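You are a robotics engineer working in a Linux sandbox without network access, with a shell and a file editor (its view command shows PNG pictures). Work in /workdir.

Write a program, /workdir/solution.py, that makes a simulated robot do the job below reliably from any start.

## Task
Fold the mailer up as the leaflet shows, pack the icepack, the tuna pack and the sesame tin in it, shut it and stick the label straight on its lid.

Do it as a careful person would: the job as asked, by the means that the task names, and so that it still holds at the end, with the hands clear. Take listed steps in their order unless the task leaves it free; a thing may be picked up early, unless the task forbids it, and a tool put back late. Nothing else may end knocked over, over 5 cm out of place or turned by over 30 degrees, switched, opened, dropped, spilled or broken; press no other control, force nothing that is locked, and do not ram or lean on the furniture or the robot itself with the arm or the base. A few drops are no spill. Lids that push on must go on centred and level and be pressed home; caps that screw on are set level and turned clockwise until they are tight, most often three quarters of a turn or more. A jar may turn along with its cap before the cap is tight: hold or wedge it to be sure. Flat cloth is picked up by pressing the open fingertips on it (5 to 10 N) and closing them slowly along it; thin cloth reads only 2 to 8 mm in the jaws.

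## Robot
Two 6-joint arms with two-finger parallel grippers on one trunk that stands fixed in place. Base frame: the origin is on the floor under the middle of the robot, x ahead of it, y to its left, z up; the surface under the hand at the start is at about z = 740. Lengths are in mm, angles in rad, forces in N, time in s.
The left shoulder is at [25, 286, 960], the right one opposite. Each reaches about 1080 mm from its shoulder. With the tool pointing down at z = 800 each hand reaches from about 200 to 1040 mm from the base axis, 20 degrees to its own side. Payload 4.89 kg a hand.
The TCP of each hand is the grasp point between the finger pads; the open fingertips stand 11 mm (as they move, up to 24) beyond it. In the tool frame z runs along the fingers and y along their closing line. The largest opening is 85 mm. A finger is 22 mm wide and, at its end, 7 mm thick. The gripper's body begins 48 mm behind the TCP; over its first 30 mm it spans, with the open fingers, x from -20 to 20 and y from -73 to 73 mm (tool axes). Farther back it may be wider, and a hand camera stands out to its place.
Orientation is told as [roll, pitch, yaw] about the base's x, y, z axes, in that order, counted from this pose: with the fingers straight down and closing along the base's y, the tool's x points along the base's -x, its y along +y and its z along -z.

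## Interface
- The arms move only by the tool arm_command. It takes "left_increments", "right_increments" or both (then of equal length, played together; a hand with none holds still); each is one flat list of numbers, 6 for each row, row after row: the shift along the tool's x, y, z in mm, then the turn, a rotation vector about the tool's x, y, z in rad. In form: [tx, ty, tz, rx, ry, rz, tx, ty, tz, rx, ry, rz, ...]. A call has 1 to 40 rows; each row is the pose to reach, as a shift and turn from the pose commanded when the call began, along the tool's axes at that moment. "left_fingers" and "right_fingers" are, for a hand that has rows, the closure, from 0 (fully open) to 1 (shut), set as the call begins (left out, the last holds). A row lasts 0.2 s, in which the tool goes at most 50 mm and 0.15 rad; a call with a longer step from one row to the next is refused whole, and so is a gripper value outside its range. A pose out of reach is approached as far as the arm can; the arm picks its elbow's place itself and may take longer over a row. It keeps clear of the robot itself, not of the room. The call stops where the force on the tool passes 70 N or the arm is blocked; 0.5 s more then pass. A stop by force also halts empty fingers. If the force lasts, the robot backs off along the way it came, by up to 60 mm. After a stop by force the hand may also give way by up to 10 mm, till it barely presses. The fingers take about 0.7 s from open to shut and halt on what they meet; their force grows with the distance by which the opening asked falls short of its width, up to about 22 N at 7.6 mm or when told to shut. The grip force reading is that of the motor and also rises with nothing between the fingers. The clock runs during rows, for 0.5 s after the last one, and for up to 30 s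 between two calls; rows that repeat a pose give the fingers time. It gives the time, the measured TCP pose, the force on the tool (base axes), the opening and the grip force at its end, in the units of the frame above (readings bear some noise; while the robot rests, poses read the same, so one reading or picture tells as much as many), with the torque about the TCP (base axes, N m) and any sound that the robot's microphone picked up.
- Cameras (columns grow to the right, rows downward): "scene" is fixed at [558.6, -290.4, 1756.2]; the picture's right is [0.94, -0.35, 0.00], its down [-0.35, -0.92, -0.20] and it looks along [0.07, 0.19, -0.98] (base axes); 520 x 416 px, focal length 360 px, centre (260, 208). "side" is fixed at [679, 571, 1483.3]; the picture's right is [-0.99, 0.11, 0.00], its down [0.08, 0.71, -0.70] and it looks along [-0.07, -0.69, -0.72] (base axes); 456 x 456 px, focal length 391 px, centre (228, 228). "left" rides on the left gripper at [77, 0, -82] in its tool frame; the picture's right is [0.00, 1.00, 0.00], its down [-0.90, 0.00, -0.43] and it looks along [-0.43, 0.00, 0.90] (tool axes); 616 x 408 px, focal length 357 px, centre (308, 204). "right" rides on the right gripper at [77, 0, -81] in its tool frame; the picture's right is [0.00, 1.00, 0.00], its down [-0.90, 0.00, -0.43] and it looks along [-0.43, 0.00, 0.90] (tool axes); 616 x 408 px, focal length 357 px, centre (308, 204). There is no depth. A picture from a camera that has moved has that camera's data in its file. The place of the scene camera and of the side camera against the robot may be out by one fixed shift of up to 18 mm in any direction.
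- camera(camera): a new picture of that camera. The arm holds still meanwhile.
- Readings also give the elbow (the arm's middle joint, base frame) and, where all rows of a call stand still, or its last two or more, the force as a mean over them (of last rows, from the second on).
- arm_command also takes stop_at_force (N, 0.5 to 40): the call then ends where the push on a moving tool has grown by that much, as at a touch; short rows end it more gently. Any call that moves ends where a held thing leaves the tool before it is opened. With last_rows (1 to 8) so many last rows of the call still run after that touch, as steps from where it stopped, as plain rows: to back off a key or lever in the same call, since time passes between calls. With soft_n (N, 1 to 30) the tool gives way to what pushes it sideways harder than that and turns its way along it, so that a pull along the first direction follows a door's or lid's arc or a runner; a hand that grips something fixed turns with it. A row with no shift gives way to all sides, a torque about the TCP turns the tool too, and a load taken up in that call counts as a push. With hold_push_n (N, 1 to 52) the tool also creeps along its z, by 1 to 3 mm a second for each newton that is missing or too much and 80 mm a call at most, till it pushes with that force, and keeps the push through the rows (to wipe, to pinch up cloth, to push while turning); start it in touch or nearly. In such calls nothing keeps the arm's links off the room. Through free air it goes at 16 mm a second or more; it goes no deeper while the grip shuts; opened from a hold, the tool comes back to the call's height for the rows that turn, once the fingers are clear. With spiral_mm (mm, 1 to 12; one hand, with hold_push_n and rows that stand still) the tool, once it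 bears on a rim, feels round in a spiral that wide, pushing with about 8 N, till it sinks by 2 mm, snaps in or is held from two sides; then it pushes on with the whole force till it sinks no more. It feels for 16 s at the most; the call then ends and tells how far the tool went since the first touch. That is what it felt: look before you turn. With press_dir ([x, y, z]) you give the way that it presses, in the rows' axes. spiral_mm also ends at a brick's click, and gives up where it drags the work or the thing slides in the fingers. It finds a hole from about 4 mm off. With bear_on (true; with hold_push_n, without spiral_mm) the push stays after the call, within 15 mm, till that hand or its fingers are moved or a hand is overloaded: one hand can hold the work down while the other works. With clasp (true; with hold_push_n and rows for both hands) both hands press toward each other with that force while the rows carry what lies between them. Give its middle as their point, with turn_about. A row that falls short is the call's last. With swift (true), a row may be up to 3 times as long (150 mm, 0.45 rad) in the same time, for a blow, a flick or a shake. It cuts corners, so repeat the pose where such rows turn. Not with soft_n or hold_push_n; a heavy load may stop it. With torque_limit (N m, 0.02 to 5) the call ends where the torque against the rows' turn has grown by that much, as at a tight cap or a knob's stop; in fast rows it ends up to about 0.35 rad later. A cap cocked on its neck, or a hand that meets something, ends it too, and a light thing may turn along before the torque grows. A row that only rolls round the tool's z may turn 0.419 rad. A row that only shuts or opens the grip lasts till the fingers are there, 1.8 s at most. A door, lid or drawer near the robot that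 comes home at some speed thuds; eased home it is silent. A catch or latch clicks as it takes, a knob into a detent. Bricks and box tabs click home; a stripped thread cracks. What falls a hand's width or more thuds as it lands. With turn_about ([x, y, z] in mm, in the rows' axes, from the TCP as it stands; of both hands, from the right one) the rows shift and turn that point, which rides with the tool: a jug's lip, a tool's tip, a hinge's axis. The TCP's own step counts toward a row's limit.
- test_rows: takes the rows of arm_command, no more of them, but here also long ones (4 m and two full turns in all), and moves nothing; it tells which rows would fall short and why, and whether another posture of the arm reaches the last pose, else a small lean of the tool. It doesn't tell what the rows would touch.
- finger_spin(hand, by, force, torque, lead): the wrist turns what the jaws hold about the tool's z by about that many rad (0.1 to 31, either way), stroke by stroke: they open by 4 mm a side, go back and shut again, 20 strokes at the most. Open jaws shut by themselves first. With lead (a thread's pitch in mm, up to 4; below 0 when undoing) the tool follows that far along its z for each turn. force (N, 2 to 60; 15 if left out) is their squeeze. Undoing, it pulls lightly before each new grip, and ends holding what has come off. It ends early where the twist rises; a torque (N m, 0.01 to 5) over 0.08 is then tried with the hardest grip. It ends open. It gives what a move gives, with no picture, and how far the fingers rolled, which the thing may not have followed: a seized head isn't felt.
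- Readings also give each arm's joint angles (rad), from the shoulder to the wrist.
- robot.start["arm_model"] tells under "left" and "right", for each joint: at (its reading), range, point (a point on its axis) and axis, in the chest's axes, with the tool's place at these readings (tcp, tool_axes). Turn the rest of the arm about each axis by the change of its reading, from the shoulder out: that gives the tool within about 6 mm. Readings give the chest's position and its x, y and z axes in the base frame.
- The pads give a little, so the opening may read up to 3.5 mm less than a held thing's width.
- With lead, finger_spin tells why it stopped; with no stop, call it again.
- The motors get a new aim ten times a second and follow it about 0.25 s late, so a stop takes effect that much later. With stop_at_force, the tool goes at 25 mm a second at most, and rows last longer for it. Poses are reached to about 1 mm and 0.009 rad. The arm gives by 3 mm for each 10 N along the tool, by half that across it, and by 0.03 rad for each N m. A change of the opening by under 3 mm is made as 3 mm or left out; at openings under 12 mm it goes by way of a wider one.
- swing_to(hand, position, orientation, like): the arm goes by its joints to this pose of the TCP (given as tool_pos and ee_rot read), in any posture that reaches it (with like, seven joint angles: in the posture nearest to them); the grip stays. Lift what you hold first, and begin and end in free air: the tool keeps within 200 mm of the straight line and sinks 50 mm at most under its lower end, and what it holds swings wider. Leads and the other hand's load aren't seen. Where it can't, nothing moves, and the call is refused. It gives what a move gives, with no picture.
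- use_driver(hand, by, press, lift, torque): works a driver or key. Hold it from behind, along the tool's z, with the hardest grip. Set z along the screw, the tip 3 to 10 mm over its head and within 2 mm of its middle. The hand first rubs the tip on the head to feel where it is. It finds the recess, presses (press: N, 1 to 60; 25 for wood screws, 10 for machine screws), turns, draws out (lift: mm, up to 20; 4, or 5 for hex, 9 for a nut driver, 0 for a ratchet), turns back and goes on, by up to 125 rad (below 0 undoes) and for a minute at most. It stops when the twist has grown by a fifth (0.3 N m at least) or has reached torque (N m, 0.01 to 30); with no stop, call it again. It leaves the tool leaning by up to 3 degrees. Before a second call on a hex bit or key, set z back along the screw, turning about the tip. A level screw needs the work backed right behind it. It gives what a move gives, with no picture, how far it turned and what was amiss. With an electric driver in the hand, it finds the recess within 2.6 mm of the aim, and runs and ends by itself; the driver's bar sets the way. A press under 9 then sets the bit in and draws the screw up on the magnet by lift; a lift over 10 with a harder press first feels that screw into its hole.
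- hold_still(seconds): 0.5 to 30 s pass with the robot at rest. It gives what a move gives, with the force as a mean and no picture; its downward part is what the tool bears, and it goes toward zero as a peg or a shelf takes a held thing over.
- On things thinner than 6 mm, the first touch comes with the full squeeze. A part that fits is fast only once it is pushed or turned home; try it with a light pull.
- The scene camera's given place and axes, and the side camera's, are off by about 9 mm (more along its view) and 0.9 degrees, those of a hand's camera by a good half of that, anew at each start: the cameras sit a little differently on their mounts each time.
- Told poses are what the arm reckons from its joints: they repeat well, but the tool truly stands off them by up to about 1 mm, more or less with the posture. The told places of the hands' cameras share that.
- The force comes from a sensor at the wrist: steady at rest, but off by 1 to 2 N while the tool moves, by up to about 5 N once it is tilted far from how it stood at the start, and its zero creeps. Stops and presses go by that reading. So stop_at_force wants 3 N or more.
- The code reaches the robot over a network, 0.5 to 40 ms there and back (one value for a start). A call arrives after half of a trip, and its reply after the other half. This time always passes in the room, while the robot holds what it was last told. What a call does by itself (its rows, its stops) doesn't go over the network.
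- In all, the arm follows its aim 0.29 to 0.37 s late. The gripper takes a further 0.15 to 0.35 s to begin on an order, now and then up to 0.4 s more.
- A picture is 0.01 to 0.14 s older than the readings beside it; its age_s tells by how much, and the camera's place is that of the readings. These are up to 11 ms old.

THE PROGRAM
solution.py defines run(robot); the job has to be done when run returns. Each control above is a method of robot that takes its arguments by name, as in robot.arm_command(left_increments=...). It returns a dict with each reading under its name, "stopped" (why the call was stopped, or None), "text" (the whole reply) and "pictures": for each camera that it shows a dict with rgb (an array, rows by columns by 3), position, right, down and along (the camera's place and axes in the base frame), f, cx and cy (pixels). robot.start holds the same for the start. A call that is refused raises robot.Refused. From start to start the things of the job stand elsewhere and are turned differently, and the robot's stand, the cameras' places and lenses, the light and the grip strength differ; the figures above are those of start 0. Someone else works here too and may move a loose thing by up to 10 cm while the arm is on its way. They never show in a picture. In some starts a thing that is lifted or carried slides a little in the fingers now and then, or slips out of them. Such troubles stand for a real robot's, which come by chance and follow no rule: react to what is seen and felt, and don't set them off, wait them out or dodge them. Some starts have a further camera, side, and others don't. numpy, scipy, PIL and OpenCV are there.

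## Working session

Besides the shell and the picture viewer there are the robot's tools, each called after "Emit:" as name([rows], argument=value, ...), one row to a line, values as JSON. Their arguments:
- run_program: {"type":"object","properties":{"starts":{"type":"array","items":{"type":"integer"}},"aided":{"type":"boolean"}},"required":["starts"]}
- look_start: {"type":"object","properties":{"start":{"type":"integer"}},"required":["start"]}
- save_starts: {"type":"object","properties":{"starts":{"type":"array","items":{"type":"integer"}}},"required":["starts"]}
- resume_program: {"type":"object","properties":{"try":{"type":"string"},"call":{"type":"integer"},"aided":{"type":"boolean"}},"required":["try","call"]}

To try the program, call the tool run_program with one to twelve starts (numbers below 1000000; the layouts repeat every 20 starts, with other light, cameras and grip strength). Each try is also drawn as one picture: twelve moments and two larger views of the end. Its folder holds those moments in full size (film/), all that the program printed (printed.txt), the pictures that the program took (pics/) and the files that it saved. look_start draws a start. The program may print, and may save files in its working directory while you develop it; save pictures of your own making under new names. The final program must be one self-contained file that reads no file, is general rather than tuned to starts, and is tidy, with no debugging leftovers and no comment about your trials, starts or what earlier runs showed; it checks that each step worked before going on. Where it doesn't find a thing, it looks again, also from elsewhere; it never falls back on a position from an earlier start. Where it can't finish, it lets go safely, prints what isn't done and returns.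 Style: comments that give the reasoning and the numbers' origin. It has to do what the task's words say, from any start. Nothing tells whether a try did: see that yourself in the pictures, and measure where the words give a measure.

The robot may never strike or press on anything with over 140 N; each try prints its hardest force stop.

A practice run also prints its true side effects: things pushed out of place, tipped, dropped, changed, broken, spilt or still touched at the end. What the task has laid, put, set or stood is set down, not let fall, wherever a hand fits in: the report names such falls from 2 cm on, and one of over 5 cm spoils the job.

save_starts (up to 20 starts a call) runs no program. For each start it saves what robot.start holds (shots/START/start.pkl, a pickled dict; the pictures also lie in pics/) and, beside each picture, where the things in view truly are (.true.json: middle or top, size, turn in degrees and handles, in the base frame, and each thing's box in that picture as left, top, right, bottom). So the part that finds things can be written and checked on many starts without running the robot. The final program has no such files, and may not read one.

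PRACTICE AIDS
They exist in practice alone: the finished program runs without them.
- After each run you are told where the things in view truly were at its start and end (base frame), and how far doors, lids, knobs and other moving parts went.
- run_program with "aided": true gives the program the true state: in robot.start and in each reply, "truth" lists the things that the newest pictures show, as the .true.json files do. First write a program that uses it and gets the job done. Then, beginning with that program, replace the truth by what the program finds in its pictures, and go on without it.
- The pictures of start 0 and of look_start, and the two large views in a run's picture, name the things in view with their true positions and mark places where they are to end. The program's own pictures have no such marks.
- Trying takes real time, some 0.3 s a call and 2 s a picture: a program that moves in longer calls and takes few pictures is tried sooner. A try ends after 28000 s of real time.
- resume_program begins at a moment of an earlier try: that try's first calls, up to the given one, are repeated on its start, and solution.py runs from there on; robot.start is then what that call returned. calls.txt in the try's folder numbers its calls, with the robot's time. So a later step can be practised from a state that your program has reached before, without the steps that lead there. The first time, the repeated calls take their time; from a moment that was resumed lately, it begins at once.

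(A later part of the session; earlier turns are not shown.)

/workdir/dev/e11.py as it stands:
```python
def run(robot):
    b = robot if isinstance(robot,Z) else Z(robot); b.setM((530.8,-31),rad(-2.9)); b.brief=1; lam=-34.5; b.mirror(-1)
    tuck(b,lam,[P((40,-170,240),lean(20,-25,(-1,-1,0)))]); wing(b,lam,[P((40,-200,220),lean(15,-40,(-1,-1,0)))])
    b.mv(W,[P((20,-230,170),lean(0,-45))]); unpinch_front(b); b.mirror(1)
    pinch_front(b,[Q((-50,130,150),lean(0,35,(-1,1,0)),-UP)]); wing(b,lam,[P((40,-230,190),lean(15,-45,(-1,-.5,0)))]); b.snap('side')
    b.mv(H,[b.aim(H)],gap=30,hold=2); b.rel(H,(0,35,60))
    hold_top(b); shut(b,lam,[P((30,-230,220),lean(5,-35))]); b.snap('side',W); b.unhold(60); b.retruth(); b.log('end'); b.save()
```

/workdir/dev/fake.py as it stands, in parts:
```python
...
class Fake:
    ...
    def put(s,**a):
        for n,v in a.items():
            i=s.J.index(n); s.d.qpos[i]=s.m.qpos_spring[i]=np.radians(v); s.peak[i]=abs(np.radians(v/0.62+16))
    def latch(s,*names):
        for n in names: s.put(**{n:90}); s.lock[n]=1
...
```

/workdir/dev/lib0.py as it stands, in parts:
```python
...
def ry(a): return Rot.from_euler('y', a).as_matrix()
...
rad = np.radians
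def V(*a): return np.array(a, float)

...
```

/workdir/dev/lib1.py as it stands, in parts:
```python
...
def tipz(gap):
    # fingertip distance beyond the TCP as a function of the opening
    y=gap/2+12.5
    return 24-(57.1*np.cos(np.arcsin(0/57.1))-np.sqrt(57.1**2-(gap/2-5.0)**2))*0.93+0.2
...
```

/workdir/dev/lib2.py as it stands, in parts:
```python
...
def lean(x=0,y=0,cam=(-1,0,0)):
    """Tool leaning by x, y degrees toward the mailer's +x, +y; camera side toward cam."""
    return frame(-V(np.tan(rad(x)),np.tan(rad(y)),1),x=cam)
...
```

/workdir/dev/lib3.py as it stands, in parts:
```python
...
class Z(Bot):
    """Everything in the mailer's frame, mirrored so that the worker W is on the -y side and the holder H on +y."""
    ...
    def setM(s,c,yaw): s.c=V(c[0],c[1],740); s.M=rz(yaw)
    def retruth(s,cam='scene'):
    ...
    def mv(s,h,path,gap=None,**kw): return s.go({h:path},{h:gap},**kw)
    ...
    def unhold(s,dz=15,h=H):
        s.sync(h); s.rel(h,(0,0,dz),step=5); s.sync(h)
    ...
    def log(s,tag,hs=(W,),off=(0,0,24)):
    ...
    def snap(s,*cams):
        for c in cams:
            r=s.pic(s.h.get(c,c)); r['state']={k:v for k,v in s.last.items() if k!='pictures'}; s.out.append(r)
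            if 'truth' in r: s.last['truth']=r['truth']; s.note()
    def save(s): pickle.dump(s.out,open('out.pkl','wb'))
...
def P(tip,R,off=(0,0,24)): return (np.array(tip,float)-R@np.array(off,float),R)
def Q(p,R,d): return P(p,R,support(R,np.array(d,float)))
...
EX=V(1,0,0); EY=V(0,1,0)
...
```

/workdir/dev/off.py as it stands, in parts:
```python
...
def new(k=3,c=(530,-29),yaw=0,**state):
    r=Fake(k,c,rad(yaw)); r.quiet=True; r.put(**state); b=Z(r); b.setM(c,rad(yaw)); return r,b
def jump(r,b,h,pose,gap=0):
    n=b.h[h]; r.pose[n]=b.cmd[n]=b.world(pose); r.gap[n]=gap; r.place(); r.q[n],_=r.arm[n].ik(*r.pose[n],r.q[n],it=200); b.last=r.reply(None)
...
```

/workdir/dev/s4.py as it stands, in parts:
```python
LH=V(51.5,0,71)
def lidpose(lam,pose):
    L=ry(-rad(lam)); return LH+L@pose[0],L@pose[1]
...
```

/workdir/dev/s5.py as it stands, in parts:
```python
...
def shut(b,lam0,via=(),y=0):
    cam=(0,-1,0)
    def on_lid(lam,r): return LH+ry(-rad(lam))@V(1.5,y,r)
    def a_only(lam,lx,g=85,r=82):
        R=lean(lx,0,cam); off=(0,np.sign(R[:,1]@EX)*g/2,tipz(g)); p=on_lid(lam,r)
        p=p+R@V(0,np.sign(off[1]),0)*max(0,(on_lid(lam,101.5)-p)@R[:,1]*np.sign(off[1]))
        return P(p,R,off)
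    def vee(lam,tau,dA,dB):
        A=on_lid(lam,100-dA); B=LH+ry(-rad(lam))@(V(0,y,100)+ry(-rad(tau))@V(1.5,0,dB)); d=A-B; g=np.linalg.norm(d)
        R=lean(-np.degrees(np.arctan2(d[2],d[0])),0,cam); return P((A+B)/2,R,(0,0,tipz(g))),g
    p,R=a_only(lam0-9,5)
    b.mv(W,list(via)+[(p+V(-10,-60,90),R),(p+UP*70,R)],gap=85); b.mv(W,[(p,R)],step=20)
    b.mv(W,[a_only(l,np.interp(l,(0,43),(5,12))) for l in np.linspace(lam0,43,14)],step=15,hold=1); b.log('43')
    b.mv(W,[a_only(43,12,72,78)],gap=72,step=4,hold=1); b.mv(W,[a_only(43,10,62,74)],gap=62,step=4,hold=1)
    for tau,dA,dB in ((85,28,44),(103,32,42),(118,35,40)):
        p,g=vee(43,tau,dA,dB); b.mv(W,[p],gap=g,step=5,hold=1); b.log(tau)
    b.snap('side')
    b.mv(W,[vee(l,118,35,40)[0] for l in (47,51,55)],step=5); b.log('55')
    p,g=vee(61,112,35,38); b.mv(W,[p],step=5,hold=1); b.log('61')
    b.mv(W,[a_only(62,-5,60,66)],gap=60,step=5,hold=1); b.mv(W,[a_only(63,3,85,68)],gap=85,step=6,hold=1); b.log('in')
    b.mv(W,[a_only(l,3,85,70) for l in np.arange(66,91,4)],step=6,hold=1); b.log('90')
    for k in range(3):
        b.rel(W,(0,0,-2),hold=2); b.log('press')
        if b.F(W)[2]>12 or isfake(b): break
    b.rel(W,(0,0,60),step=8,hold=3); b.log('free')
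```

View /workdir/runs/034_start3/film.png

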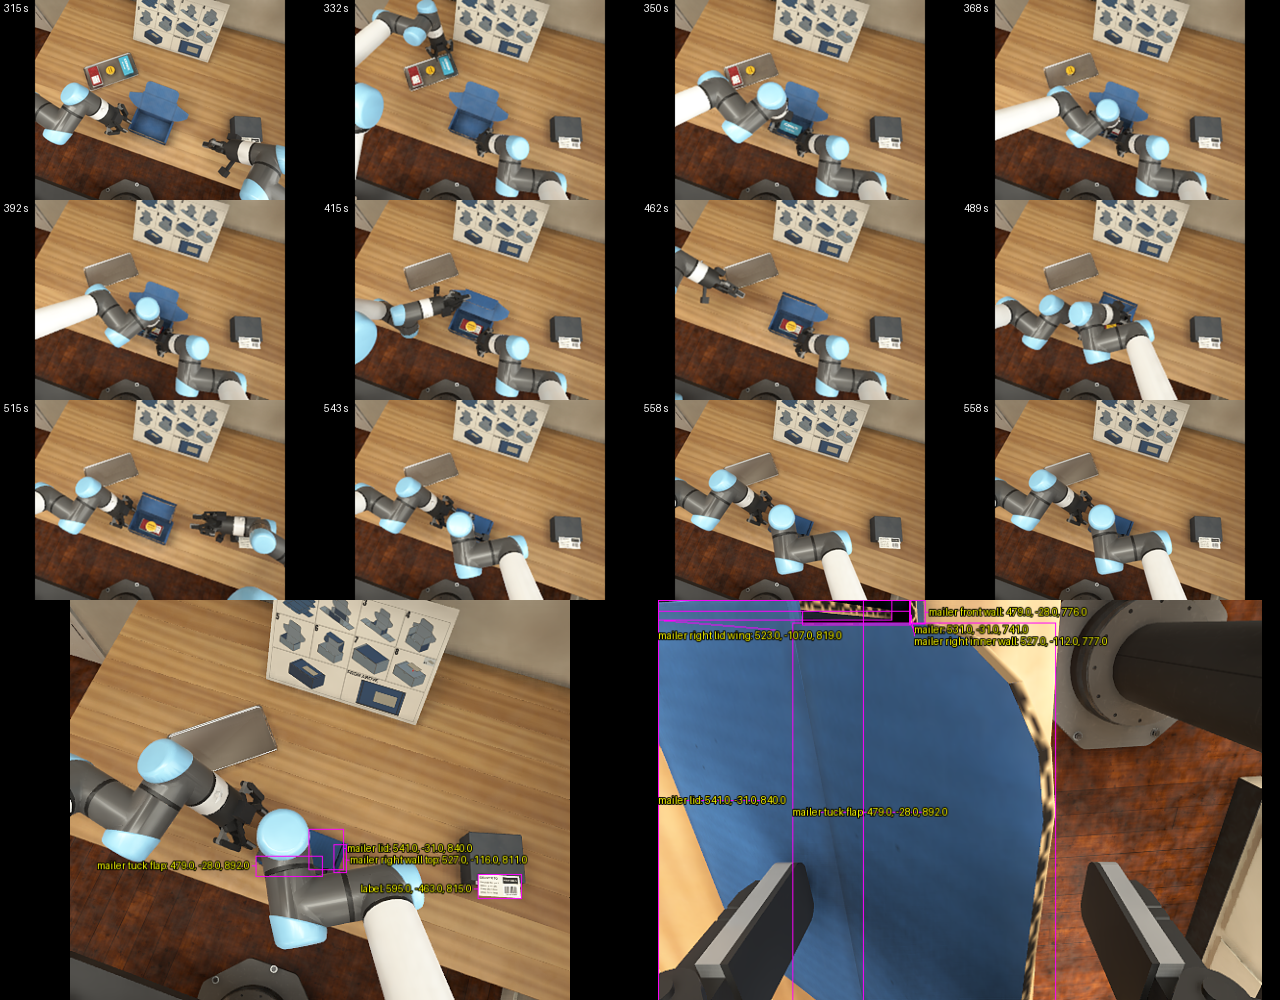

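```bash
cd /workdir && python3 - <<'E'
from PIL import Image
ims=[Image.open(f'runs/034_start3/pics/{n}_side.png').crop((180,150,400,370)).resize((440,440),Image.LANCZOS) for n in (294,309,320)]
o=Image.new('RGB',(1320,440))
for i,m in enumerate(ims): o.paste(m,(440*i,0))
o.save('tmp/a.png')
E
cat dev/fake.py dev/off.py dev/t5.py dev/kin.py
```

```text
"""Offline stand-in: fixed base, kinematic grippers, plastic creases. Reports which gripper part touches what."""
import numpy as np, mujoco, pickle, cv2, sys
from scipy.spatial.transform import Rotation as Rot
sys.path.insert(0,'/workdir/dev'); from kin import Arm
R0=np.diag([-1.,1,-1])
def mir(p): return [(x,-y) for x,y in p]
ear=lambda s:[(s*55,86.5),(s*119.5,86.5),(s*119.5,110),(s*104.5,134),(s*55,134)]
wing=[(125,80),(131,97),(141,116),(154,131),(167,139),(194,139),(215,80)]
PAN=[('base',None,None,None,[(-50,-87),(50,-87),(50,87),(-50,87)],0),
('FW','base',(-51.5,0),(0,1,0),[(-122,-86),(-53,-86),(-53,86),(-122,86)],174),
('BW','base',(51.5,0),(0,-1,0),[(53,-86),(120,-86),(120,86),(53,86)],174),
('LID','BW',(121.5,0),(0,-1,0),[(123,-78),(220,-78),(220,78),(123,78)],157),
('TUCK','LID',(221.5,0),(0,-1,0),[(223,-73),(265,-73),(279,-67),(285,-53),(285,53),(279,67),(265,73),(223,73)],146)]
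for s,c in((1,'L'),(-1,'R')):
    f=(lambda p:p) if s>0 else mir
    PAN+=[(c+'fe','FW',(0,s*85),(s,0,0),f(ear(-1)),65),(c+'be','BW',(0,s*85),(s,0,0),f(ear(1)),65),
    (c+'out','base',(0,s*88.5),(s,0,0),f([(-53,90),(53,90),(53,156.5),(-53,156.5)]),106),
    (c+'top',c+'out',(0,s*158),(s,0,0),f([(-50,159.5),(50,159.5),(50,163.5),(-50,163.5)]),100),
    (c+'in',c+'top',(0,s*165),(s,0,0),f([(-49.5,166.5),(49.5,166.5),(47,232),(-47,232)]),100),
    (c+'wing','LID',(0,s*79),(s,0,0),f(wing),91)]
def hand_boxes(gap):
    """(name, centre, half sizes, rotation) in tool axes."""
    o=[('body',(0,0,-97),(20,37,27),0),('small',(-44,0,-102),(13,15,19),0),('cam',(82,0,-101),(18,15,16),0),('stalk',(50,0,-112),(16,8,5),0)]
    yj=gap/2+7.7; phi=np.arctan2(37,44)-np.arcsin((yj-13.2)/57.5); zj=-77.5+np.sqrt(57.5**2-(yj-13.2)**2); zt=zj+44.5
    for s in(1,-1):
        def bar(n,a,b,hx,hw):
            a=np.array(a);b=np.array(b);m=(a+b)/2;d=b-a
            o.append((n,(0,s*m[0],m[1]),(hx,hw,np.hypot(*d)/2+hw*0.6),-s*np.arctan2(d[0],d[1])))
        o.append(('pad',(0,s*(gap/2+3.25),zt-18.75),(11,3.25,18.75),0)); o.append(('backing',(0,s*(gap/2+9.7),zt-25),(7.5,3.3,18.5),0))
        bar('follower',(yj,zj),(yj+18,zj-6.5),13.5,6); bar('link',(13.2,-77.5),(yj,zj),19.5,6)
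        d=(30.6+31.5*np.cos(phi)+3.76*np.sin(phi),-83.5+31.5*np.sin(phi)-3.76*np.cos(phi))
        bar('coupler',d,(yj+18,zj-6.5),13.5,6.5); bar('driver',(30.6,-83.5),d,13.5,8)
    return o
class Fake:
    fake=True
    class Refused(Exception): pass
    def __init__(s,k=3,c=(530,-29),yaw=0.,extra=''):
        st=pickle.load(open(f'/workdir/shots/{k}/start.pkl','rb')); s.arm={h:Arm(st,h) for h in('left','right')}; s.q={h:s.arm[h].q0.copy() for h in s.arm}
        s.c=np.array([*c,740.]); s.M=Rot.from_euler('z',yaw).as_matrix()
        mesh=''.join(f'<mesh name="{n}" vertex="'+' '.join(f'{x/1e3} {y/1e3} {z}' for x,y in p for z in(0,.003))+'"/>' for n,_,_,_,p,_ in PAN)
        def body(n):
            _,_,h,a,_,L=[p for p in PAN if p[0]==n][0]
            j=f'<joint name="{n}" pos="{h[0]/1e3} {h[1]/1e3} .0015" axis="{a[0]} {a[1]} {a[2]}" damping="{L*2e-5}" armature="2e-5" stiffness="{L*.004}" range="-150 {100 if n[1:] in("top","in") else 185}"/>' if h else ''
            return f'<body name="{n}">{j}<geom name="{n}" type="mesh" mesh="{n}" density="150" contype="1" conaffinity="1" friction=".4"/>'+''.join(body(p[0]) for p in PAN if p[1]==n)+'</body>'
        hands=''
        for h,ct in(('left',2),('right',4)):
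            for i,(n,_,hs,_) in enumerate(hand_boxes(0)):
                hands+=f'<body mocap="true" pos="0 0 2"><geom name="{h[0]}.{n}.{i}" type="box" size="{hs[0]/1e3} {hs[1]/1e3} {hs[2]/1e3}" contype="1" conaffinity="0" friction=".4"/></body>'
            hands+=f'<body mocap="true" pos="0 0 2"><geom name="{h[0]}.cyl" type="cylinder" size=".0385 .07" contype="1" conaffinity="0"/></body>'
        ex=''.join(f'<exclude body1="{a}" body2="{b}"/>' for a,b in [('base',p[0]) for p in PAN if p[1]=='base']+[(c+'out',c+'in') for c in 'LR'])
        s.m=mujoco.MjModel.from_xml_string(f'<mujoco><option timestep=".002" integrator="implicitfast"/><default><geom solref=".005 1"/></default><asset>{mesh}</asset><worldbody><geom name="table" type="plane" size="1 1 1" pos="0 0 -.0002" contype="1" conaffinity="0"/>{hands}{body("base")}{extra}</worldbody><contact>{ex}</contact></mujoco>')
        s.d=mujoco.MjData(s.m); s.J=[s.m.joint(i).name for i in range(s.m.njnt)]; s.L=np.array([[p[5] for p in PAN if p[0]==n][0] for n in s.J])
        s.peak=np.zeros(s.m.njnt); s.lock={}
        s.pose={h:(np.array(st[h+'_tool_pos']),Rot.from_euler('xyz',st[h+'_ee_rot']).as_matrix()@R0) for h in s.arm}; s.gap={h:85. for h in s.arm}
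        s.t=0; s.n=0; s.place(); s.st=st; s.start=s.reply(None); s.start['arm_model']=st['arm_model']; s.start['chest position']=st['chest position']; s.shots=[]; s.quiet=False
    def put(s,**a):
        for n,v in a.items():
            i=s.J.index(n); s.d.qpos[i]=s.m.qpos_spring[i]=np.radians(v); s.peak[i]=abs(np.radians(v/0.62+16))
    def latch(s,*names):
        for n in names: s.put(**{n:90}); s.lock[n]=1
    def place(s):
        k=0
        for h in('left','right'):
            p,R=s.pose[h]; p=s.M.T@(p-s.c); R=s.M.T@R
            for n,c,hs,a in hand_boxes(s.gap[h])+[('cyl',(0,0,-170),0,0)]:
                s.d.mocap_pos[k]=(p+R@np.array(c,float))/1e3; ca,sa=np.cos(a),np.sin(a)
                mujoco.mju_mat2Quat(s.d.mocap_quat[k],(R@np.array([[1,0,0],[0,ca,-sa],[0,sa,ca]])).ravel()); k+=1
    def step(s):
        mujoco.mj_step(s.m,s.d,4); q=s.d.qpos; s.peak=np.maximum(s.peak,abs(q)); y=np.radians(16); sb=np.maximum(y,y+0.38*(s.peak-y))
        s.m.jnt_stiffness[:]=s.L*.0013/sb; s.m.qpos_spring[:]=np.clip(s.m.qpos_spring,q-sb,q+sb)
        for n in s.lock: i=s.J.index(n); s.m.jnt_stiffness[i]=20; s.m.qpos_spring[i]=np.pi/2
        f=np.zeros(6)
        for i,c in enumerate(s.d.contact):
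            a,b=s.m.geom(c.geom1).name,s.m.geom(c.geom2).name
            if '.' in b: a,b=b,a
            if '.' in a: k=a[:a.rindex('.')] if a.count('.')>1 else a; s.hit[k+'>'+b]=max(s.hit.get(k+'>'+b,0),-c.dist*1e3)
    def clear(s):
        n=len(hand_boxes(0))+1; G=[s.m.geom(i) for i in range(s.m.ngeom)]; Lg=[g.id for g in G if g.name[:2]=='l.']; Rg=[g.id for g in G if g.name[:2]=='r.']
        for a in Lg+Rg:
            for b,nm in [(0,'table'),(s.m.geom('base').id,'base')]+([(b,s.m.geom(b).name) for b in Rg] if a in Lg else []):
                d=mujoco.mj_geomDistance(s.m,s.d,a,b,0.01,None)*1e3
                if d<(5 if '.' in nm else 1.5 if 'pad' not in s.m.geom(a).name and 'backing' not in s.m.geom(a).name else -1.5): k=s.m.geom(a).name.rsplit('.',1)[0]+'>'+nm; s.hit[k]=max(s.hit.get(k,-9),-d)
    def links(s):
        B={}
        for h in s.arm:
            p,R,P,A=s.arm[h].fk(s.q[h]); B[h]=[(P[3],85),(P[4],62),(P[5],55),((P[5]+p)/2+0,45),(P[3]*.7+P[2]*.3,50),(P[3]*.35+P[2]*.65,50),(P[2],75),(p+R@np.array([82,0,-101]),25)]
            for i,(c,r) in enumerate(B[h][:5]):
                d=r-(c[2]-740)
                if d>0: s.hit[f'{h[0]}.link{i}>table']=max(s.hit.get(f'{h[0]}.link{i}>table',0),d)
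            if abs(np.sin(s.q[h][4]))<0.12: s.hit[h[0]+'.SINGULAR']=1
        d=max(r+r2-np.linalg.norm(c-c2)-(25 if i==0 else 0)-(25 if j==0 else 0) for i,(c,r) in enumerate(B['left']) for j,(c2,r2) in enumerate(B['right']))
        if d>-10: s.hit['arm>arm']=max(s.hit.get('arm>arm',-99),d)
        s.trace.append({h:(s.pose[h],s.gap[h]) for h in s.arm})
    trace=[]
    def reply(s,stop):
        r={'stopped':stop,'text':'','clock':s.t,'pictures':{}}
        for h in s.arm:
            p,R=s.pose[h]; r[h+'_tool_pos']=list(p); r[h+'_ee_rot']=list(Rot.from_matrix(R@R0).as_euler('xyz')); r[h+'_contact_force']=[0,0,0]; r[h+'_finger_gap']=round(s.gap[h],1)
            q=s.q[h]; r[h+'_joint angles']=[q[0],q[1],0,*q[2:]]
        import __main__; N={v:k for k,v in __main__.SHORT.items()}
        r['truth']=[{'name':N[n],'now':np.degrees(s.d.qpos[i])} for i,n in enumerate(s.J)]+[{'name':'mailer','centre':list(s.c+[0,0,1]),'yaw':np.degrees(np.arctan2(s.M[1,0],s.M[0,0]))-90,'tilt':0}]
        for t in r['truth'][:-1]: t['name']=t['name']
        return r
    def camera(s,camera): return {'truth':s.reply(None)['truth'],'pictures':{}}
    def hold_still(s,seconds): return s.reply(None)
    def arm_command(s,**a):
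        s.n+=1; s.hit={}; rows={h:np.reshape(a[h+'_increments'],(-1,6)) for h in s.arm if h+'_increments' in a}; p0=dict(s.pose); stop=None
        want={h:85*(1-a[h+'_fingers']) if h+'_fingers' in a else s.gap[h] for h in s.arm}; prev={h:np.zeros(6) for h in rows}; N=len(next(iter(rows.values())))
        for i in list(range(N))+[N-1]*2:
            for k in range(1,26):
                for h in rows:
                    v=prev[h]+(rows[h][i]-prev[h])*k/25; p,R=p0[h]; s.pose[h]=(p+R@v[:3],R@Rot.from_rotvec(v[3:]).as_matrix()); s.gap[h]+=np.clip(want[h]-s.gap[h],-1,1)
                s.place(); s.step()
                if 'stop_at_force' in a and max([0]+[v for k,v in s.hit.items() if k[0]==h[0]])>0.3: stop='touch'; break
                if 'stop_at_force' in a and s.pose[h][0][2]+s.pose[h][1][2,2]*21.5<741 and rows[h][-1,2]>3: stop='touch'; break
            if stop: break
            s.t+=0.2; s.clear()
            for h in rows:
                prev[h]=rows[h][i]; s.q[h],e=s.arm[h].ik(*s.pose[h],s.q[h])
                if e>1: s.hit[h[0]+'.REACH']=max(s.hit.get(h[0]+'.REACH',0),e)
            s.links()
        bad={k:round(v,1) for k,v in s.hit.items() if not s.quiet or v>0.6 or not('pad' in k or 'backing' in k)}
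        if bad: print('   call',s.n,' '.join(f'{k}:{v}' for k,v in bad.items()))
        return s.reply(stop)
    def draw(s,name='',views=((-150,30),(-90,5),(180,5),(180,89))):
        """Painter's rendering from several sides; azimuth of the eye in the mailer's frame."""
        from scipy.spatial import ConvexHull
        mujoco.mj_forward(s.m,s.d); faces=[]
        for g in range(1,s.m.ngeom):
            G=s.m.geom(g); R=s.d.geom_xmat[g].reshape(3,3); p=s.d.geom_xpos[g]
            if G.type==7: i=G.dataid[0]; v=s.m.mesh_vert[s.m.mesh_vertadr[i]:][:s.m.mesh_vertnum[i]]
            elif G.type==6: v=np.array([(a,b,c) for a in(1,-1) for b in(1,-1) for c in(1,-1)])*G.size
            else: v=np.array([(np.cos(t)*G.size[0],np.sin(t)*G.size[0],z*G.size[1]) for t in np.arange(10)*np.pi/5 for z in(1,-1)])
            v=(v@R.T+p)*1e3; col=(60,60,220) if G.name[:2]=='r.' else (60,170,60) if G.name[:2]=='l.' else (230,170,110)
            H=ConvexHull(v); faces+=[(v[t],e[:3],col) for t,e in zip(H.simplices,H.equations)]
        ims=[]; S=330; yy,xx=np.mgrid[:S,:S]
        for az,el in views:
            az,el=np.radians([az,el]); e=np.array([np.cos(az)*np.cos(el),np.sin(az)*np.cos(el),np.sin(el)]); r=np.array([-np.sin(az),np.cos(az),0]); u=np.cross(e,r)
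            im=np.full((S,S,3),255,np.uint8); zb=np.full((S,S),-1e9)
            for v,n,col in faces:
                if n@e<1e-3: continue
                w=v-(0,0,70); q=np.c_[w@r,-w@u]*0.8+S/2; m=np.zeros((S,S),np.uint8); cv2.fillConvexPoly(m,np.round(q*16).astype(np.int32),1,shift=4); k=m>0
                z=(w[0]@n-(xx[k]-S/2)/0.8*(r@n)+(yy[k]-S/2)/0.8*(u@n))/(n@e); z=np.clip(z,(w@e).min(),(w@e).max()); ok=z>zb[k]; idx=yy[k][ok],xx[k][ok]
                zb[idx]=z[ok]; im[idx]=np.array(col)*(0.65+0.35*(n@np.array([-.35,-.5,.8])))
            ims.append(im)
        im=np.hstack(ims); cv2.putText(im,name,(4,14),0,.5,(0,0,0)); s.shots.append(im); cv2.imwrite('/workdir/tmp/f.png',np.vstack(s.shots[-4:]))
import sys; sys.path.insert(0,'/workdir/dev')
for f in ['lib0','lib1','lib2','lib3']+sorted(x[:-3] for x in __import__('os').listdir('/workdir/dev') if x[0]=='s' and x.endswith('.py')): exec(open(f'/workdir/dev/{f}.py').read())
from fake import Fake
def new(k=3,c=(530,-29),yaw=0,**state):
    r=Fake(k,c,rad(yaw)); r.quiet=True; r.put(**state); b=Z(r); b.setM(c,rad(yaw)); return r,b
def jump(r,b,h,pose,gap=0):
    n=b.h[h]; r.pose[n]=b.cmd[n]=b.world(pose); r.gap[n]=gap; r.place(); r.q[n],_=r.arm[n].ik(*r.pose[n],r.q[n],it=200); b.last=r.reply(None)
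exec(sys.stdin.read())
r,b=new(c=(530.8,-31),yaw=-2.9,BW=90,FW=90); r.latch('BW','FW','Lfe','Lbe','Rfe','Rbe','Lout','Rout','Ltop','Rtop','Lin','Rin'); r.put(LID=-34.5); b.mirror(-1)
jump(r,b,W,P((-10,-150,190),lean(0,0,(0,-1,0)))); jump(r,b,H,P((-51.5,45,48),lean(0,30,(0,1,0))),3)
exec(open('dev/e11.py').read().replace('b.save()','')); run(b)
import numpy as np
from scipy.spatial.transform import Rotation as Rot
def rod(a,t):
    K=np.array([[0,-a[2],a[1]],[a[2],0,-a[0]],[-a[1],a[0],0]]); return np.eye(3)+np.sin(t)*K+(1-np.cos(t))*K@K
class Arm:
    def __init__(s,start,h):
        m=start['arm_model'][h]; i=[0,1,3,4,5,6]; s.i=i
        s.q0=np.array(m['at'])[i]; s.rng=np.array(m['range'])[i]
        o=np.array(start['chest position'])
        s.pt=np.array(m['point'])[i]+o; s.ax=np.array(m['axis'])[i]; s.ax/=np.linalg.norm(s.ax,axis=1)[:,None]
        s.p=np.array(m['tcp'])+o; s.R=Rot.from_matrix(np.array(m['tool_axes']).T).as_matrix()
    def fk(s,q):
        R=np.eye(3); t=np.zeros(3); P=[];A=[]
        for k in range(6):
            P.append(R@s.pt[k]+t); A.append(R@s.ax[k])
            r=rod(s.ax[k],q[k]-s.q0[k]); t=t+R@(s.pt[k]-r@s.pt[k]); R=R@r
        return R@s.p+t,R@s.R,np.array(P),np.array(A)
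    def ik(s,p,R,q,it=40):
        q=q.copy()
        for _ in range(it):
            pp,RR,P,A=s.fk(q); e=np.r_[p-pp,300*Rot.from_matrix(R@RR.T).as_rotvec()]
            if np.linalg.norm(e)<0.05: break
            J=np.vstack([np.cross(A,pp-P).T,300*A.T]); d=J.T@np.linalg.solve(J@J.T+25*np.eye(6),e)
            q=np.clip(q+d*min(1,0.3/np.abs(d).max()),s.rng[:,0],s.rng[:,1])
        return q,np.linalg.norm(e)
```

View /workdir/tmp/a.png

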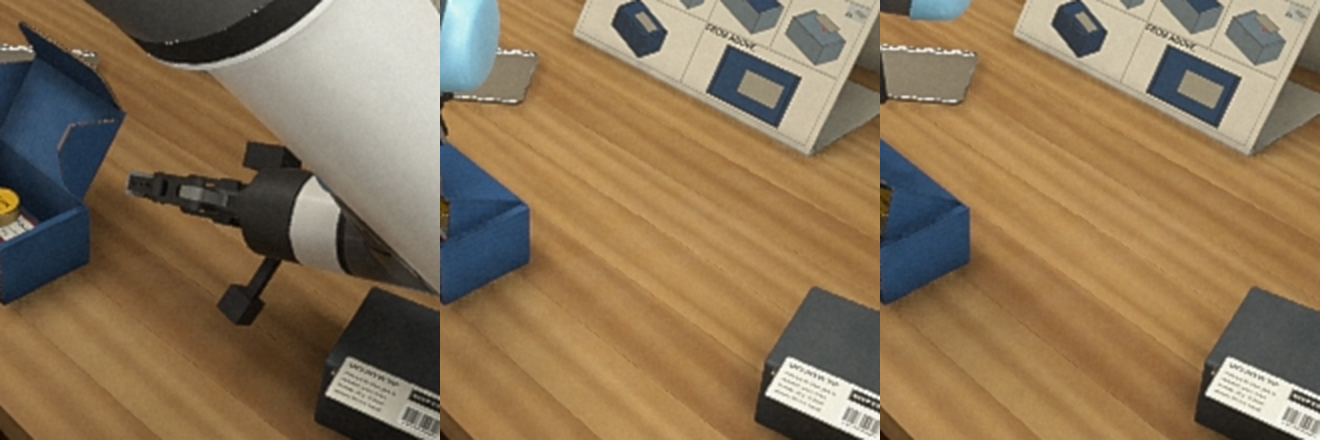

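```bash
cd /workdir && python3 - <<'E'
s=open('dev/s5.py').read()
old=s[s.index("    p,R=a_only(lam0-9,5)"):s.index("    b.mv(W,[a_only(43,12,72,78)]")]
new='''    def side(lam,out=1.5):
        L=ry(-rad(lam)); return Q(LH+L@V(out,-35,76),lean(np.interp(lam,(-35,40),(28,0)),np.interp(lam,(-35,60),(-58,-35)),cam),L@-EX)
    p,R=side(lam0,14)
    b.mv(W,list(via)+[(p+V(15,-80,40),R),(p,R)],gap=0)
    b.mv(W,[side(l) for l in np.linspace(lam0,70,16)],step=15,hold=1); b.log('70')
    b.mv(W,[side(l) for l in np.linspace(63,25,6)]+[side(25,30)],step=15,hold=1); b.log('rest')
    p,R=a_only(30,10)
    b.mv(W,[(p+V(0,0,45),R)],gap=85); b.mv(W,[a_only(l,12) for l in (30,37,43)],step=15,hold=1); b.log('43')
'''
s=s.replace(old,new); open('dev/s5.py','w').write(s)
open('dev/e12.py','w').write('''def run(robot):
    b = robot if isinstance(robot,Z) else Z(robot); b.setM((530.8,-31),rad(-2.9)); b.brief=1; lam=-34.5
    shut(b,lam,[P((60,-220,190),lean(15,-55,(0,-1,0)))]); b.snap('side',W); b.unhold(60); b.retruth(); b.log('end'); b.save()
''')
open('dev/t6.py','w').write('''r,b=new(c=(530.8,-31),yaw=-2.9,BW=90,FW=90); r.latch('BW','FW','Lfe','Lbe','Rfe','Rbe','Lout','Rout','Ltop','Rtop','Lin','Rin'); r.put(LID=-34.5,TUCK=62,Lwing=91,Rwing=91)
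jump(r,b,W,lidpose(0,P((71,-154,126)-LH,lidpose(-34.5,(V(0,0,0),lean(0,-70,(0,0,-1))))[1])),55); jump(r,b,H,P((-5,90,74.5),lean(0,25,(0,1,0)),(-4.5,0,tipz(64))),64)
exec(open('dev/e12.py').read().replace('b.save()','')); run(b)
''')
E
python3 dev/off.py < dev/t6.py
```

```text
   call 1 r.follower>LID:10.7 r.coupler>TUCK:1.9 r.coupler>Rwing:3.2 r.coupler>LID:4.5 r.follower>TUCK:6.6 r.follower>Rwing:7.5
   call 2 r.follower>LID:11.5 r.follower>TUCK:7.4 r.follower>Rwing:8.1 r.coupler>LID:3.9 r.coupler>TUCK:4.3 r.coupler>Rwing:2.3 r.backing>Rwing:1.3
[70] t=6 |W [-12.8 -26.7 103.5] F[0. 0. 0.] g0.0 |M[0. 0. 1.] -93 t0 LID=71 TUCK=90 Lwing=91 Rwing=109
   call 3 r.pad>LID:0.7
[rest] t=9 |W [59.4 -25.2 152. ] F[0. 0. 0.] g0.0 |M[0. 0. 1.] -93 t0 LID=35 TUCK=97 Lwing=91 Rwing=109
[43] t=12 |W [-47.6 0. 128.3] F[0. 0. 0.] g85.0 |M[0. 0. 1.] -93 t0 LID=42 TUCK=97 Lwing=91 Rwing=109
[85] t=15 |W [-23.9 0. 117.2] F[0. 0. 0.] g56.2 |M[0. 0. 1.] -93 t0 LID=43 TUCK=97 Lwing=91 Rwing=109
[103] t=16 |W [-16.9 0. 113. ] F[0. 0. 0.] g49.0 |M[0. 0. 1.] -93 t0 LID=43 TUCK=104 Lwing=91 Rwing=109
[118] t=17 |W [-10.9 0. 111.4] F[0. 0. 0.] g41.4 |M[0. 0. 1.] -93 t0 LID=43 TUCK=118 Lwing=92 Rwing=129
[55] t=19 |W [-17.9 0. 97.6] F[0. 0. 0.] g41.4 |M[0. 0. 1.] -93 t0 LID=56 TUCK=118 Lwing=93 Rwing=129
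[61] t=20 |W [-22.3 0. 91.1] F[0. 0. 0.] g41.4 |M[0. 0. 1.] -93 t0 LID=62 TUCK=114 Lwing=93 Rwing=109
   call 13 r.pad>LID:0.8
   call 14 r.pad>LID:0.6
[in] t=22 |W [-51.5 0. 92.6] F[0. 0. 0.] g85.0 |M[0. 0. 1.] -93 t0 LID=63 TUCK=107 Lwing=93 Rwing=109
[90] t=24 |W [-61.6 0. 61.9] F[0. 0. 0.] g85.0 |M[0. 0. 1.] -93 t0 LID=91 TUCK=97 Lwing=92 Rwing=110
[press] t=25 |W [-61.6 0. 59.9] F[0. 0. 0.] g85.0 |M[0. 0. 1.] -93 t0 LID=92 TUCK=97 Lwing=92 Rwing=110
[free] t=28 |W [-61.6 0. 119.9] F[0. 0. 0.] g85.0 |M[0. 0. 1.] -93 t0 LID=51 TUCK=97 Lwing=93 Rwing=109
[end] t=31 |W [-61.6 0. 119.9] F[0. 0. 0.] g85.0 |M[0. 0. 1.] -93 t0 LID=51 TUCK=97 Lwing=93 Rwing=109
```

```bash
cd /workdir && python3 - <<'E'
s=open('dev/s5.py').read()
s=s.replace("lean(np.interp(lam,(-35,40),(28,0)),np.interp(lam,(-35,60),(-58,-35)),cam)","ry(rad(max(14-lam,0)))@lean(0,np.interp(lam,(-35,60),(-58,-30)))")
open('dev/s5.py','w').write(s)
s=open('dev/e12.py').read().replace("lean(15,-55,(0,-1,0))","lean(25,-60,(-1,0,0))"); open('dev/e12.py','w').write(s)
E
python3 dev/off.py < dev/t6.py; dev/mk e12
```

```text
   call 2 r.link>LID:0.4
[70] t=8 |W [-9.9 -29. 101.5] F[0. 0. 0.] g0.0 |M[0. 0. 1.] -93 t0 LID=71 TUCK=62 Lwing=93 Rwing=93
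   call 3 r.pad>LID:0.7
[rest] t=10 |W [57.4 -28.9 155.5] F[0. 0. 0.] g0.0 |M[0. 0. 1.] -93 t0 LID=35 TUCK=62 Lwing=92 Rwing=92
[43] t=15 |W [-47.6 -0. 128.3] F[0. 0. 0.] g85.0 |M[0. 0. 1.] -93 t0 LID=43 TUCK=62 Lwing=93 Rwing=93
[85] t=18 |W [-23.9 0. 117.2] F[0. 0. 0.] g56.2 |M[0. 0. 1.] -93 t0 LID=46 TUCK=82 Lwing=93 Rwing=93
[103] t=19 |W [-16.9 0. 113. ] F[0. 0. 0.] g49.0 |M[0. 0. 1.] -93 t0 LID=46 TUCK=102 Lwing=93 Rwing=93
   call 10 r.pad>TUCK:0.7
[118] t=20 |W [-10.9 0. 111.4] F[0. 0. 0.] g41.4 |M[0. 0. 1.] -93 t0 LID=44 TUCK=118 Lwing=92 Rwing=92
   call 11 r.pad>TUCK:1.1
[55] t=21 |W [-17.9 0. 97.6] F[0. 0. 0.] g41.4 |M[0. 0. 1.] -93 t0 LID=56 TUCK=118 Lwing=93 Rwing=93
   call 12 r.pad>TUCK:1.1
[61] t=22 |W [-22.3 0. 91.1] F[0. 0. 0.] g41.4 |M[0. 0. 1.] -93 t0 LID=62 TUCK=114 Lwing=93 Rwing=93
   call 13 r.pad>TUCK:1.1
[in] t=25 |W [-51.5 -0. 92.6] F[0. 0. 0.] g85.0 |M[0. 0. 1.] -93 t0 LID=63 TUCK=107 Lwing=93 Rwing=93
[90] t=27 |W [-61.6 -0. 61.9] F[0. 0. 0.] g85.0 |M[0. 0. 1.] -93 t0 LID=91 TUCK=89 Lwing=92 Rwing=92
[press] t=28 |W [-61.6 -0. 59.9] F[0. 0. 0.] g85.0 |M[0. 0. 1.] -93 t0 LID=92 TUCK=87 Lwing=92 Rwing=92
[free] t=31 |W [-61.6 -0. 119.9] F[0. 0. 0.] g85.0 |M[0. 0. 1.] -93 t0 LID=76 TUCK=101 Lwing=93 Rwing=93
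[end] t=33 |W [-61.6 -0. 119.9] F[0. 0. 0.] g85.0 |M[0. 0. 1.] -93 t0 LID=70 TUCK=104 Lwing=93 Rwing=93
```

Emit:
resume_program(try="runs/034_start3", call=249, aided=true)

```text
start 3: the program ran to its end; ended at 564 s after 25 calls; force stops 0; side effects: none; picture: runs/035_start3/film.png
truly, at the start (base frame, mm): mailer middle [530.0, -29.0, 741.0], turned -93.0 degrees; icepack middle [795.0, 201.0, 752.0], turned -140.0 degrees; mailer inside top [534.0, -29.0, 743.0], turned -93.0 degrees; tuna pack middle [689.0, 328.0, 752.0], turned -140.0 degrees; sesame tin middle [742.0, 265.0, 752.0], turned -140.0 degrees; label middle [595.0, -463.0, 815.0], turned -75.0 degrees; mailer right back ear middle [609.0, -141.0, 741.0], turned to 0.0 degrees (shut 90.0, open 0.0); mailer right inner wall middle [520.0, -228.0, 741.0], turned to -0.0 degrees (shut 90.0, open 0.0); mailer right wall top middle [521.0, -191.0, 741.0], turned to -0.0 degrees (shut 90.0, open 0.0); mailer right lid wing middle [695.0, -141.0, 741.0], turned to 0.0 degrees (shut 90.0, open 0.0); mailer right outer wall middle [523.0, -153.0, 741.0], turned to -0.0 degrees (shut 90.0, open 0.0); goods tray middle [742.0, 265.0, 744.0], turned -140.0 degrees; label feeder middle [653.0, -447.0, 777.0], turned -75.0 degrees; mailer back wall middle [616.0, -34.0, 741.0], turned to -0.0 degrees (shut 90.0, open 0.0); mailer right front ear middle [439.0, -132.0, 741.0], turned to -0.0 degrees (shut 90.0, open 0.0); mailer lid middle [701.0, -38.0, 741.0], turned to -0.0 degrees (shut 90.0, open 0.0)
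truly, at the end (base frame, mm): mailer middle [530.0, -31.0, 741.0], turned -93.0 degrees; icepack middle [530.0, -28.0, 751.0], turned -93.0 degrees; tuna pack middle [531.0, -31.0, 767.0], turned -93.0 degrees; sesame tin middle [531.0, -31.0, 783.0], turned -93.0 degrees; label middle [595.0, -463.0, 815.0], turned -75.0 degrees; mailer left wall top middle [535.0, 54.0, 811.0], turned to 90.7 degrees (shut 90.0, open 0.0); mailer lid middle [531.0, -31.0, 809.0], turned to 91.5 degrees (shut 90.0, open 0.0); mailer front wall middle [479.0, -28.0, 776.0], turned to 89.3 degrees (shut 90.0, open 0.0); mailer tuck flap middle [482.0, -28.0, 776.0], turned to 88.1 degrees (shut 90.0, open 0.0); mailer left lid wing middle [537.0, 46.0, 784.0], turned to 90.6 degrees (shut 90.0, open 0.0); mailer left outer wall middle [535.0, 57.0, 777.0], turned to 89.6 degrees (shut 90.0, open 0.0); mailer left inner wall middle [535.0, 50.0, 777.0], turned to 88.7 degrees (shut 90.0, open 0.0); mailer left front ear middle [506.0, 56.0, 775.0], turned to 89.5 degrees (shut 90.0, open 0.0); mailer right wall top middle [526.0, -116.0, 811.0], turned to 92.0 degrees (shut 90.0, open 0.0); mailer right lid wing middle [529.0, -108.0, 784.0], turned to 90.9 degrees (shut 90.0, open 0.0); mailer right inner wall middle [526.0, -112.0, 777.0], turned to 87.4 degrees (shut 90.0, open 0.0)
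truly, parts that move: mailer right back ear turns from 90 (shut) to 0 (open) degrees: 0 at the start, 0 to 89.5 on the way, 89.5 at the end; mailer right inner wall turns from 90 (shut) to 0 (open) degrees: -0 at the start, -0 to 87.4 on the way, 87.4 at the end; mailer right wall top turns from 90 (shut) to 0 (open) degrees: -0 at the start, -0 to 92.1 on the way, 92 at the end; mailer right lid wing turns from 90 (shut) to 0 (open) degrees: 0 at the start, 0 to 167.5 on the way, 90.9 at the end; mailer right outer wall turns from 90 (shut) to 0 (open) degrees: -0 at the start, -0 to 89.6 on the way, 89.6 at the end; mailer back wall turns from 90 (shut) to 0 (open) degrees: -0 at the start, -0 to 91.1 on the way, 91.1 at the end; mailer right front ear turns from 90 (shut) to 0 (open) degrees: -0 at the start, -0 to -0 on the way, -0 at the end; mailer lid turns from 90 (shut) to 0 (open) degrees: -0 at the start, -54.2 to 91.5 on the way, 91.5 at the end
[70] t=528 |W [-9.7 -29.7 101.4] F[0.7 0.3 1.6] g0.0 |M[-1. -0. 1.] -93 t0 LID=69 TUCK=62 Lwing=91 Rwing=91
[rest] t=530 |W [58.3 -29.4 154.9] F[-1.1 -0.1 -0.6] g0.0 |M[-1. -0. 1.] -93 t0 LID=34 TUCK=62 Lwing=91 Rwing=91
[43] t=536 |W [-47.3 -1.1 128. ] F[0.9 -1.2 -0.4] g85.3 |M[-1. -0. 1.] -93 t0 LID=41 TUCK=62 Lwing=91 Rwing=91
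[85] t=541 |W [-23.8 0. 116.9] F[-1.7 -1.6 0.2] g56.8 |M[-1. -0. 1.] -93 t0 LID=46 TUCK=80 Lwing=91 Rwing=91
[103] t=542 |W [-16.8 0.4 112.7] F[-2.2 0.8 0.9] g49.3 |M[-1. -0. 1.] -93 t0 LID=46 TUCK=100 Lwing=91 Rwing=91
[118] t=543 |W [-10.9 0.2 111.5] F[-2.8 -0.2 0.4] g42.3 |M[-1. -0. 1.] -93 t0 LID=46 TUCK=114 Lwing=91 Rwing=91
[55] t=545 |W [-18.4 -0.4 98. ] F[-1.9 -1.2 1.7] g42.3 |M[-1. -0. 1.] -93 t0 LID=58 TUCK=113 Lwing=91 Rwing=91
[61] t=547 |W [-22.9 -0.1 91. ] F[-2.2 -1.7 1.7] g41.2 |M[-1. -0. 1.] -93 t0 LID=63 TUCK=110 Lwing=91 Rwing=91
[in] t=550 |W [-51.4 -0.3 91.9] F[-0.3 -0.3 -0.5] g85.3 |M[-1. -0. 1.] -93 t0 LID=62 TUCK=107 Lwing=91 Rwing=91
[90] t=553 |W [-61.5 -0.5 61.8] F[0.3 -1. 1. ] g85.3 |M[-1. -0. 1.] -93 t0 LID=90 TUCK=90 Lwing=91 Rwing=91
[press] t=554 |W [-61.6 -0.5 59.7] F[-0.7 -1.7 1.7] g85.3 |M[-1. -0. 1.] -93 t0 LID=92 TUCK=88 Lwing=91 Rwing=91
[press] t=555 |W [-61.2 -0.5 59.2] F[0.1 -1.9 4.8] g85.5 |M[-1. -0. 1.] -93 t0 LID=92 TUCK=88 Lwing=91 Rwing=91
[press] t=557 |W [-60.1 -0.4 58.2] F[0.9 -2. 6.5] g85.5 |M[-1. -0. 1.] -93 t0 LID=92 TUCK=88 Lwing=91 Rwing=91
[free] t=560 |W [-61.3 -0.9 115.1] F[-0.4 -0.8 -1.1] g85.3 |M[-1. -0. 1.] -93 t0 LID=92 TUCK=88 Lwing=91
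(let go, going on)
pose [530. -31.] -3.0
[end] t=564 |W [-60.1 -1. 114.7] F[-0.6 -0.6 -1.2] g85.3 |M[0. 0. 1.] -93 t0 LID=92 TUCK=88 Lwing=91 Rwing=91
```

```bash
cd /workdir && python3 - <<'E'
import json,glob,collections
names=collections.Counter()
for k in range(20):
    for f in glob.glob(f'shots/{k}/pics/*.true.json'):
        d=json.load(open(f)); 
        for t in (d if isinstance(d,list) else d.get('things',d)): names[t['name']]+=1
print(names)
d=json.load(open(glob.glob('shots/3/pics/*scene.true.json')[0])); 
for t in d:
    if 'lab' in t['name'] or 'leaf' in t['name'] or 'inside' in t['name']: print(t)
E
ls shots/3/pics; cat dev/ortho.py dev/mont.py
```

```text
Counter({'mailer': 80, 'icepack': 80, 'mailer inside': 80, 'tuna pack': 80, 'sesame tin': 80, 'label': 80, 'mailer right wall top': 80, 'mailer right outer wall': 80, 'mailer right inner wall': 72, 'mailer right back ear': 72, 'mailer right front ear': 68, 'goods tray': 68, 'mailer back wall': 60, 'mailer front wall': 48, 'mailer right lid wing': 48, 'mailer lid': 40, 'mailer left inner wall': 36, 'mailer left front ear': 36, 'mailer left wall top': 24, 'label feeder': 20, 'mailer tuck flap': 16, 'mailer left outer wall': 16, 'mailer left back ear': 12, 'mailer left lid wing': 4})
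000_left.json
000_left.png
000_left.true.json
000_right.json
000_right.png
000_right.true.json
000_scene.json
000_scene.png
000_scene.true.json
000_side.json
000_side.png
000_side.true.json
import pickle,numpy as np,cv2
out=pickle.load(open('runs/003_start0/out.pkl','rb'))
print(out[5].keys(), out[5]['truth'] if 'truth' in out[5] else None)
def ortho(p,c,yaw,z,xs,ys):
    X,Y=np.meshgrid(xs,ys,indexing='ij')
    P=np.stack([c[0]+X*np.cos(yaw)-Y*np.sin(yaw),c[1]+X*np.sin(yaw)+Y*np.cos(yaw),X*0+z],-1)-np.array(p['position'])
    d=P@np.array(p['along']);u=P@np.array(p['right'])/d*p['f']+p['cx'];v=P@np.array(p['down'])/d*p['f']+p['cy']
    return cv2.remap(p['rgb'],(u-.5).astype('f4'),(v-.5).astype('f4'),cv2.INTER_CUBIC)
S=3
xs=np.arange(300,-140,-1/S);ys=np.arange(260,-260,-1/S)
for i in (0,4,7,8):
    im=ortho(out[i]['pictures']['right'],(672,-151),np.radians(-1.3),743,xs,ys).copy()
    for x in range(-140,301,20):
        r=int((300-x)*S);cv2.line(im,(0,r),(im.shape[1],r),(255,255,255) if x%100 else (255,0,0),1) if 0 else None
        for y in range(-260,261,20):
            cv2.circle(im,(int((260-y)*S),r),1,(255,255,255) if (x%100 or y%100) else (255,0,0),2)
    cv2.imwrite(f'/tmp/o{i}.png',im[...,::-1])
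import sys
from PIL import Image, ImageDraw
# mont.py out cols scale rot files...
out,cols,sc,rot=sys.argv[1],int(sys.argv[2]),float(sys.argv[3]),int(sys.argv[4]); fs=sys.argv[5:]
ims=[Image.open(f).convert('RGB').rotate(rot) for f in fs]
ims=[i.resize((int(i.width*sc),int(i.height*sc)),Image.LANCZOS) for i in ims]
w=max(i.width for i in ims);h=max(i.height for i in ims)
W=Image.new('RGB',(w*cols,h*((len(ims)+cols-1)//cols)))
for k,i in enumerate(ims):
    ImageDraw.Draw(i).text((3,3),fs[k].split('/')[-1],fill=(255,255,0))
    W.paste(i,(w*(k%cols),h*(k//cols)))
W.save(out)Traceback (most recent call last):
  File "<stdin>", line 10, in <module>
TypeError: string indices must be integers, not 'str'
```

```bash
cd /workdir && python3 - <<'E'
import json,glob
from PIL import Image
d=json.load(open('shots/3/pics/000_scene.true.json')); print(d.keys())
for t in d['things']:
    if 'lab' in t['name'] or 'leaf' in t['name'] or 'inside' in t['name']: print(t)
o=Image.new('RGB',(5*312,4*250))
for k in range(20):
    o.paste(Image.open(f'shots/{k}/pics/000_scene.png').resize((312,250),Image.LANCZOS),(312*(k%5),250*(k//5)))
o.save('tmp/a.png')
E
```

```text
dict_keys(['time_s', 'things'])
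{'name': 'mailer inside', 'top': [534.0, -29.0, 743.0], 'size': [132.0, 76.0], 'yaw': -93.0}
{'name': 'label', 'centre': [595.0, -463.0, 815.0], 'size': [90.0, 46.0, 0.0], 'yaw': -75.0, 'tilt': 0, 'foot_top_z': [815.0, 816.0], 'box': [425, 297, 469, 310]}
{'name': 'label feeder', 'centre': [653.0, -447.0, 777.0], 'size': [120.0, 118.0, 75.0], 'yaw': -75.0, 'tilt': 0, 'foot_top_z': [740.0, 815.0]}
```

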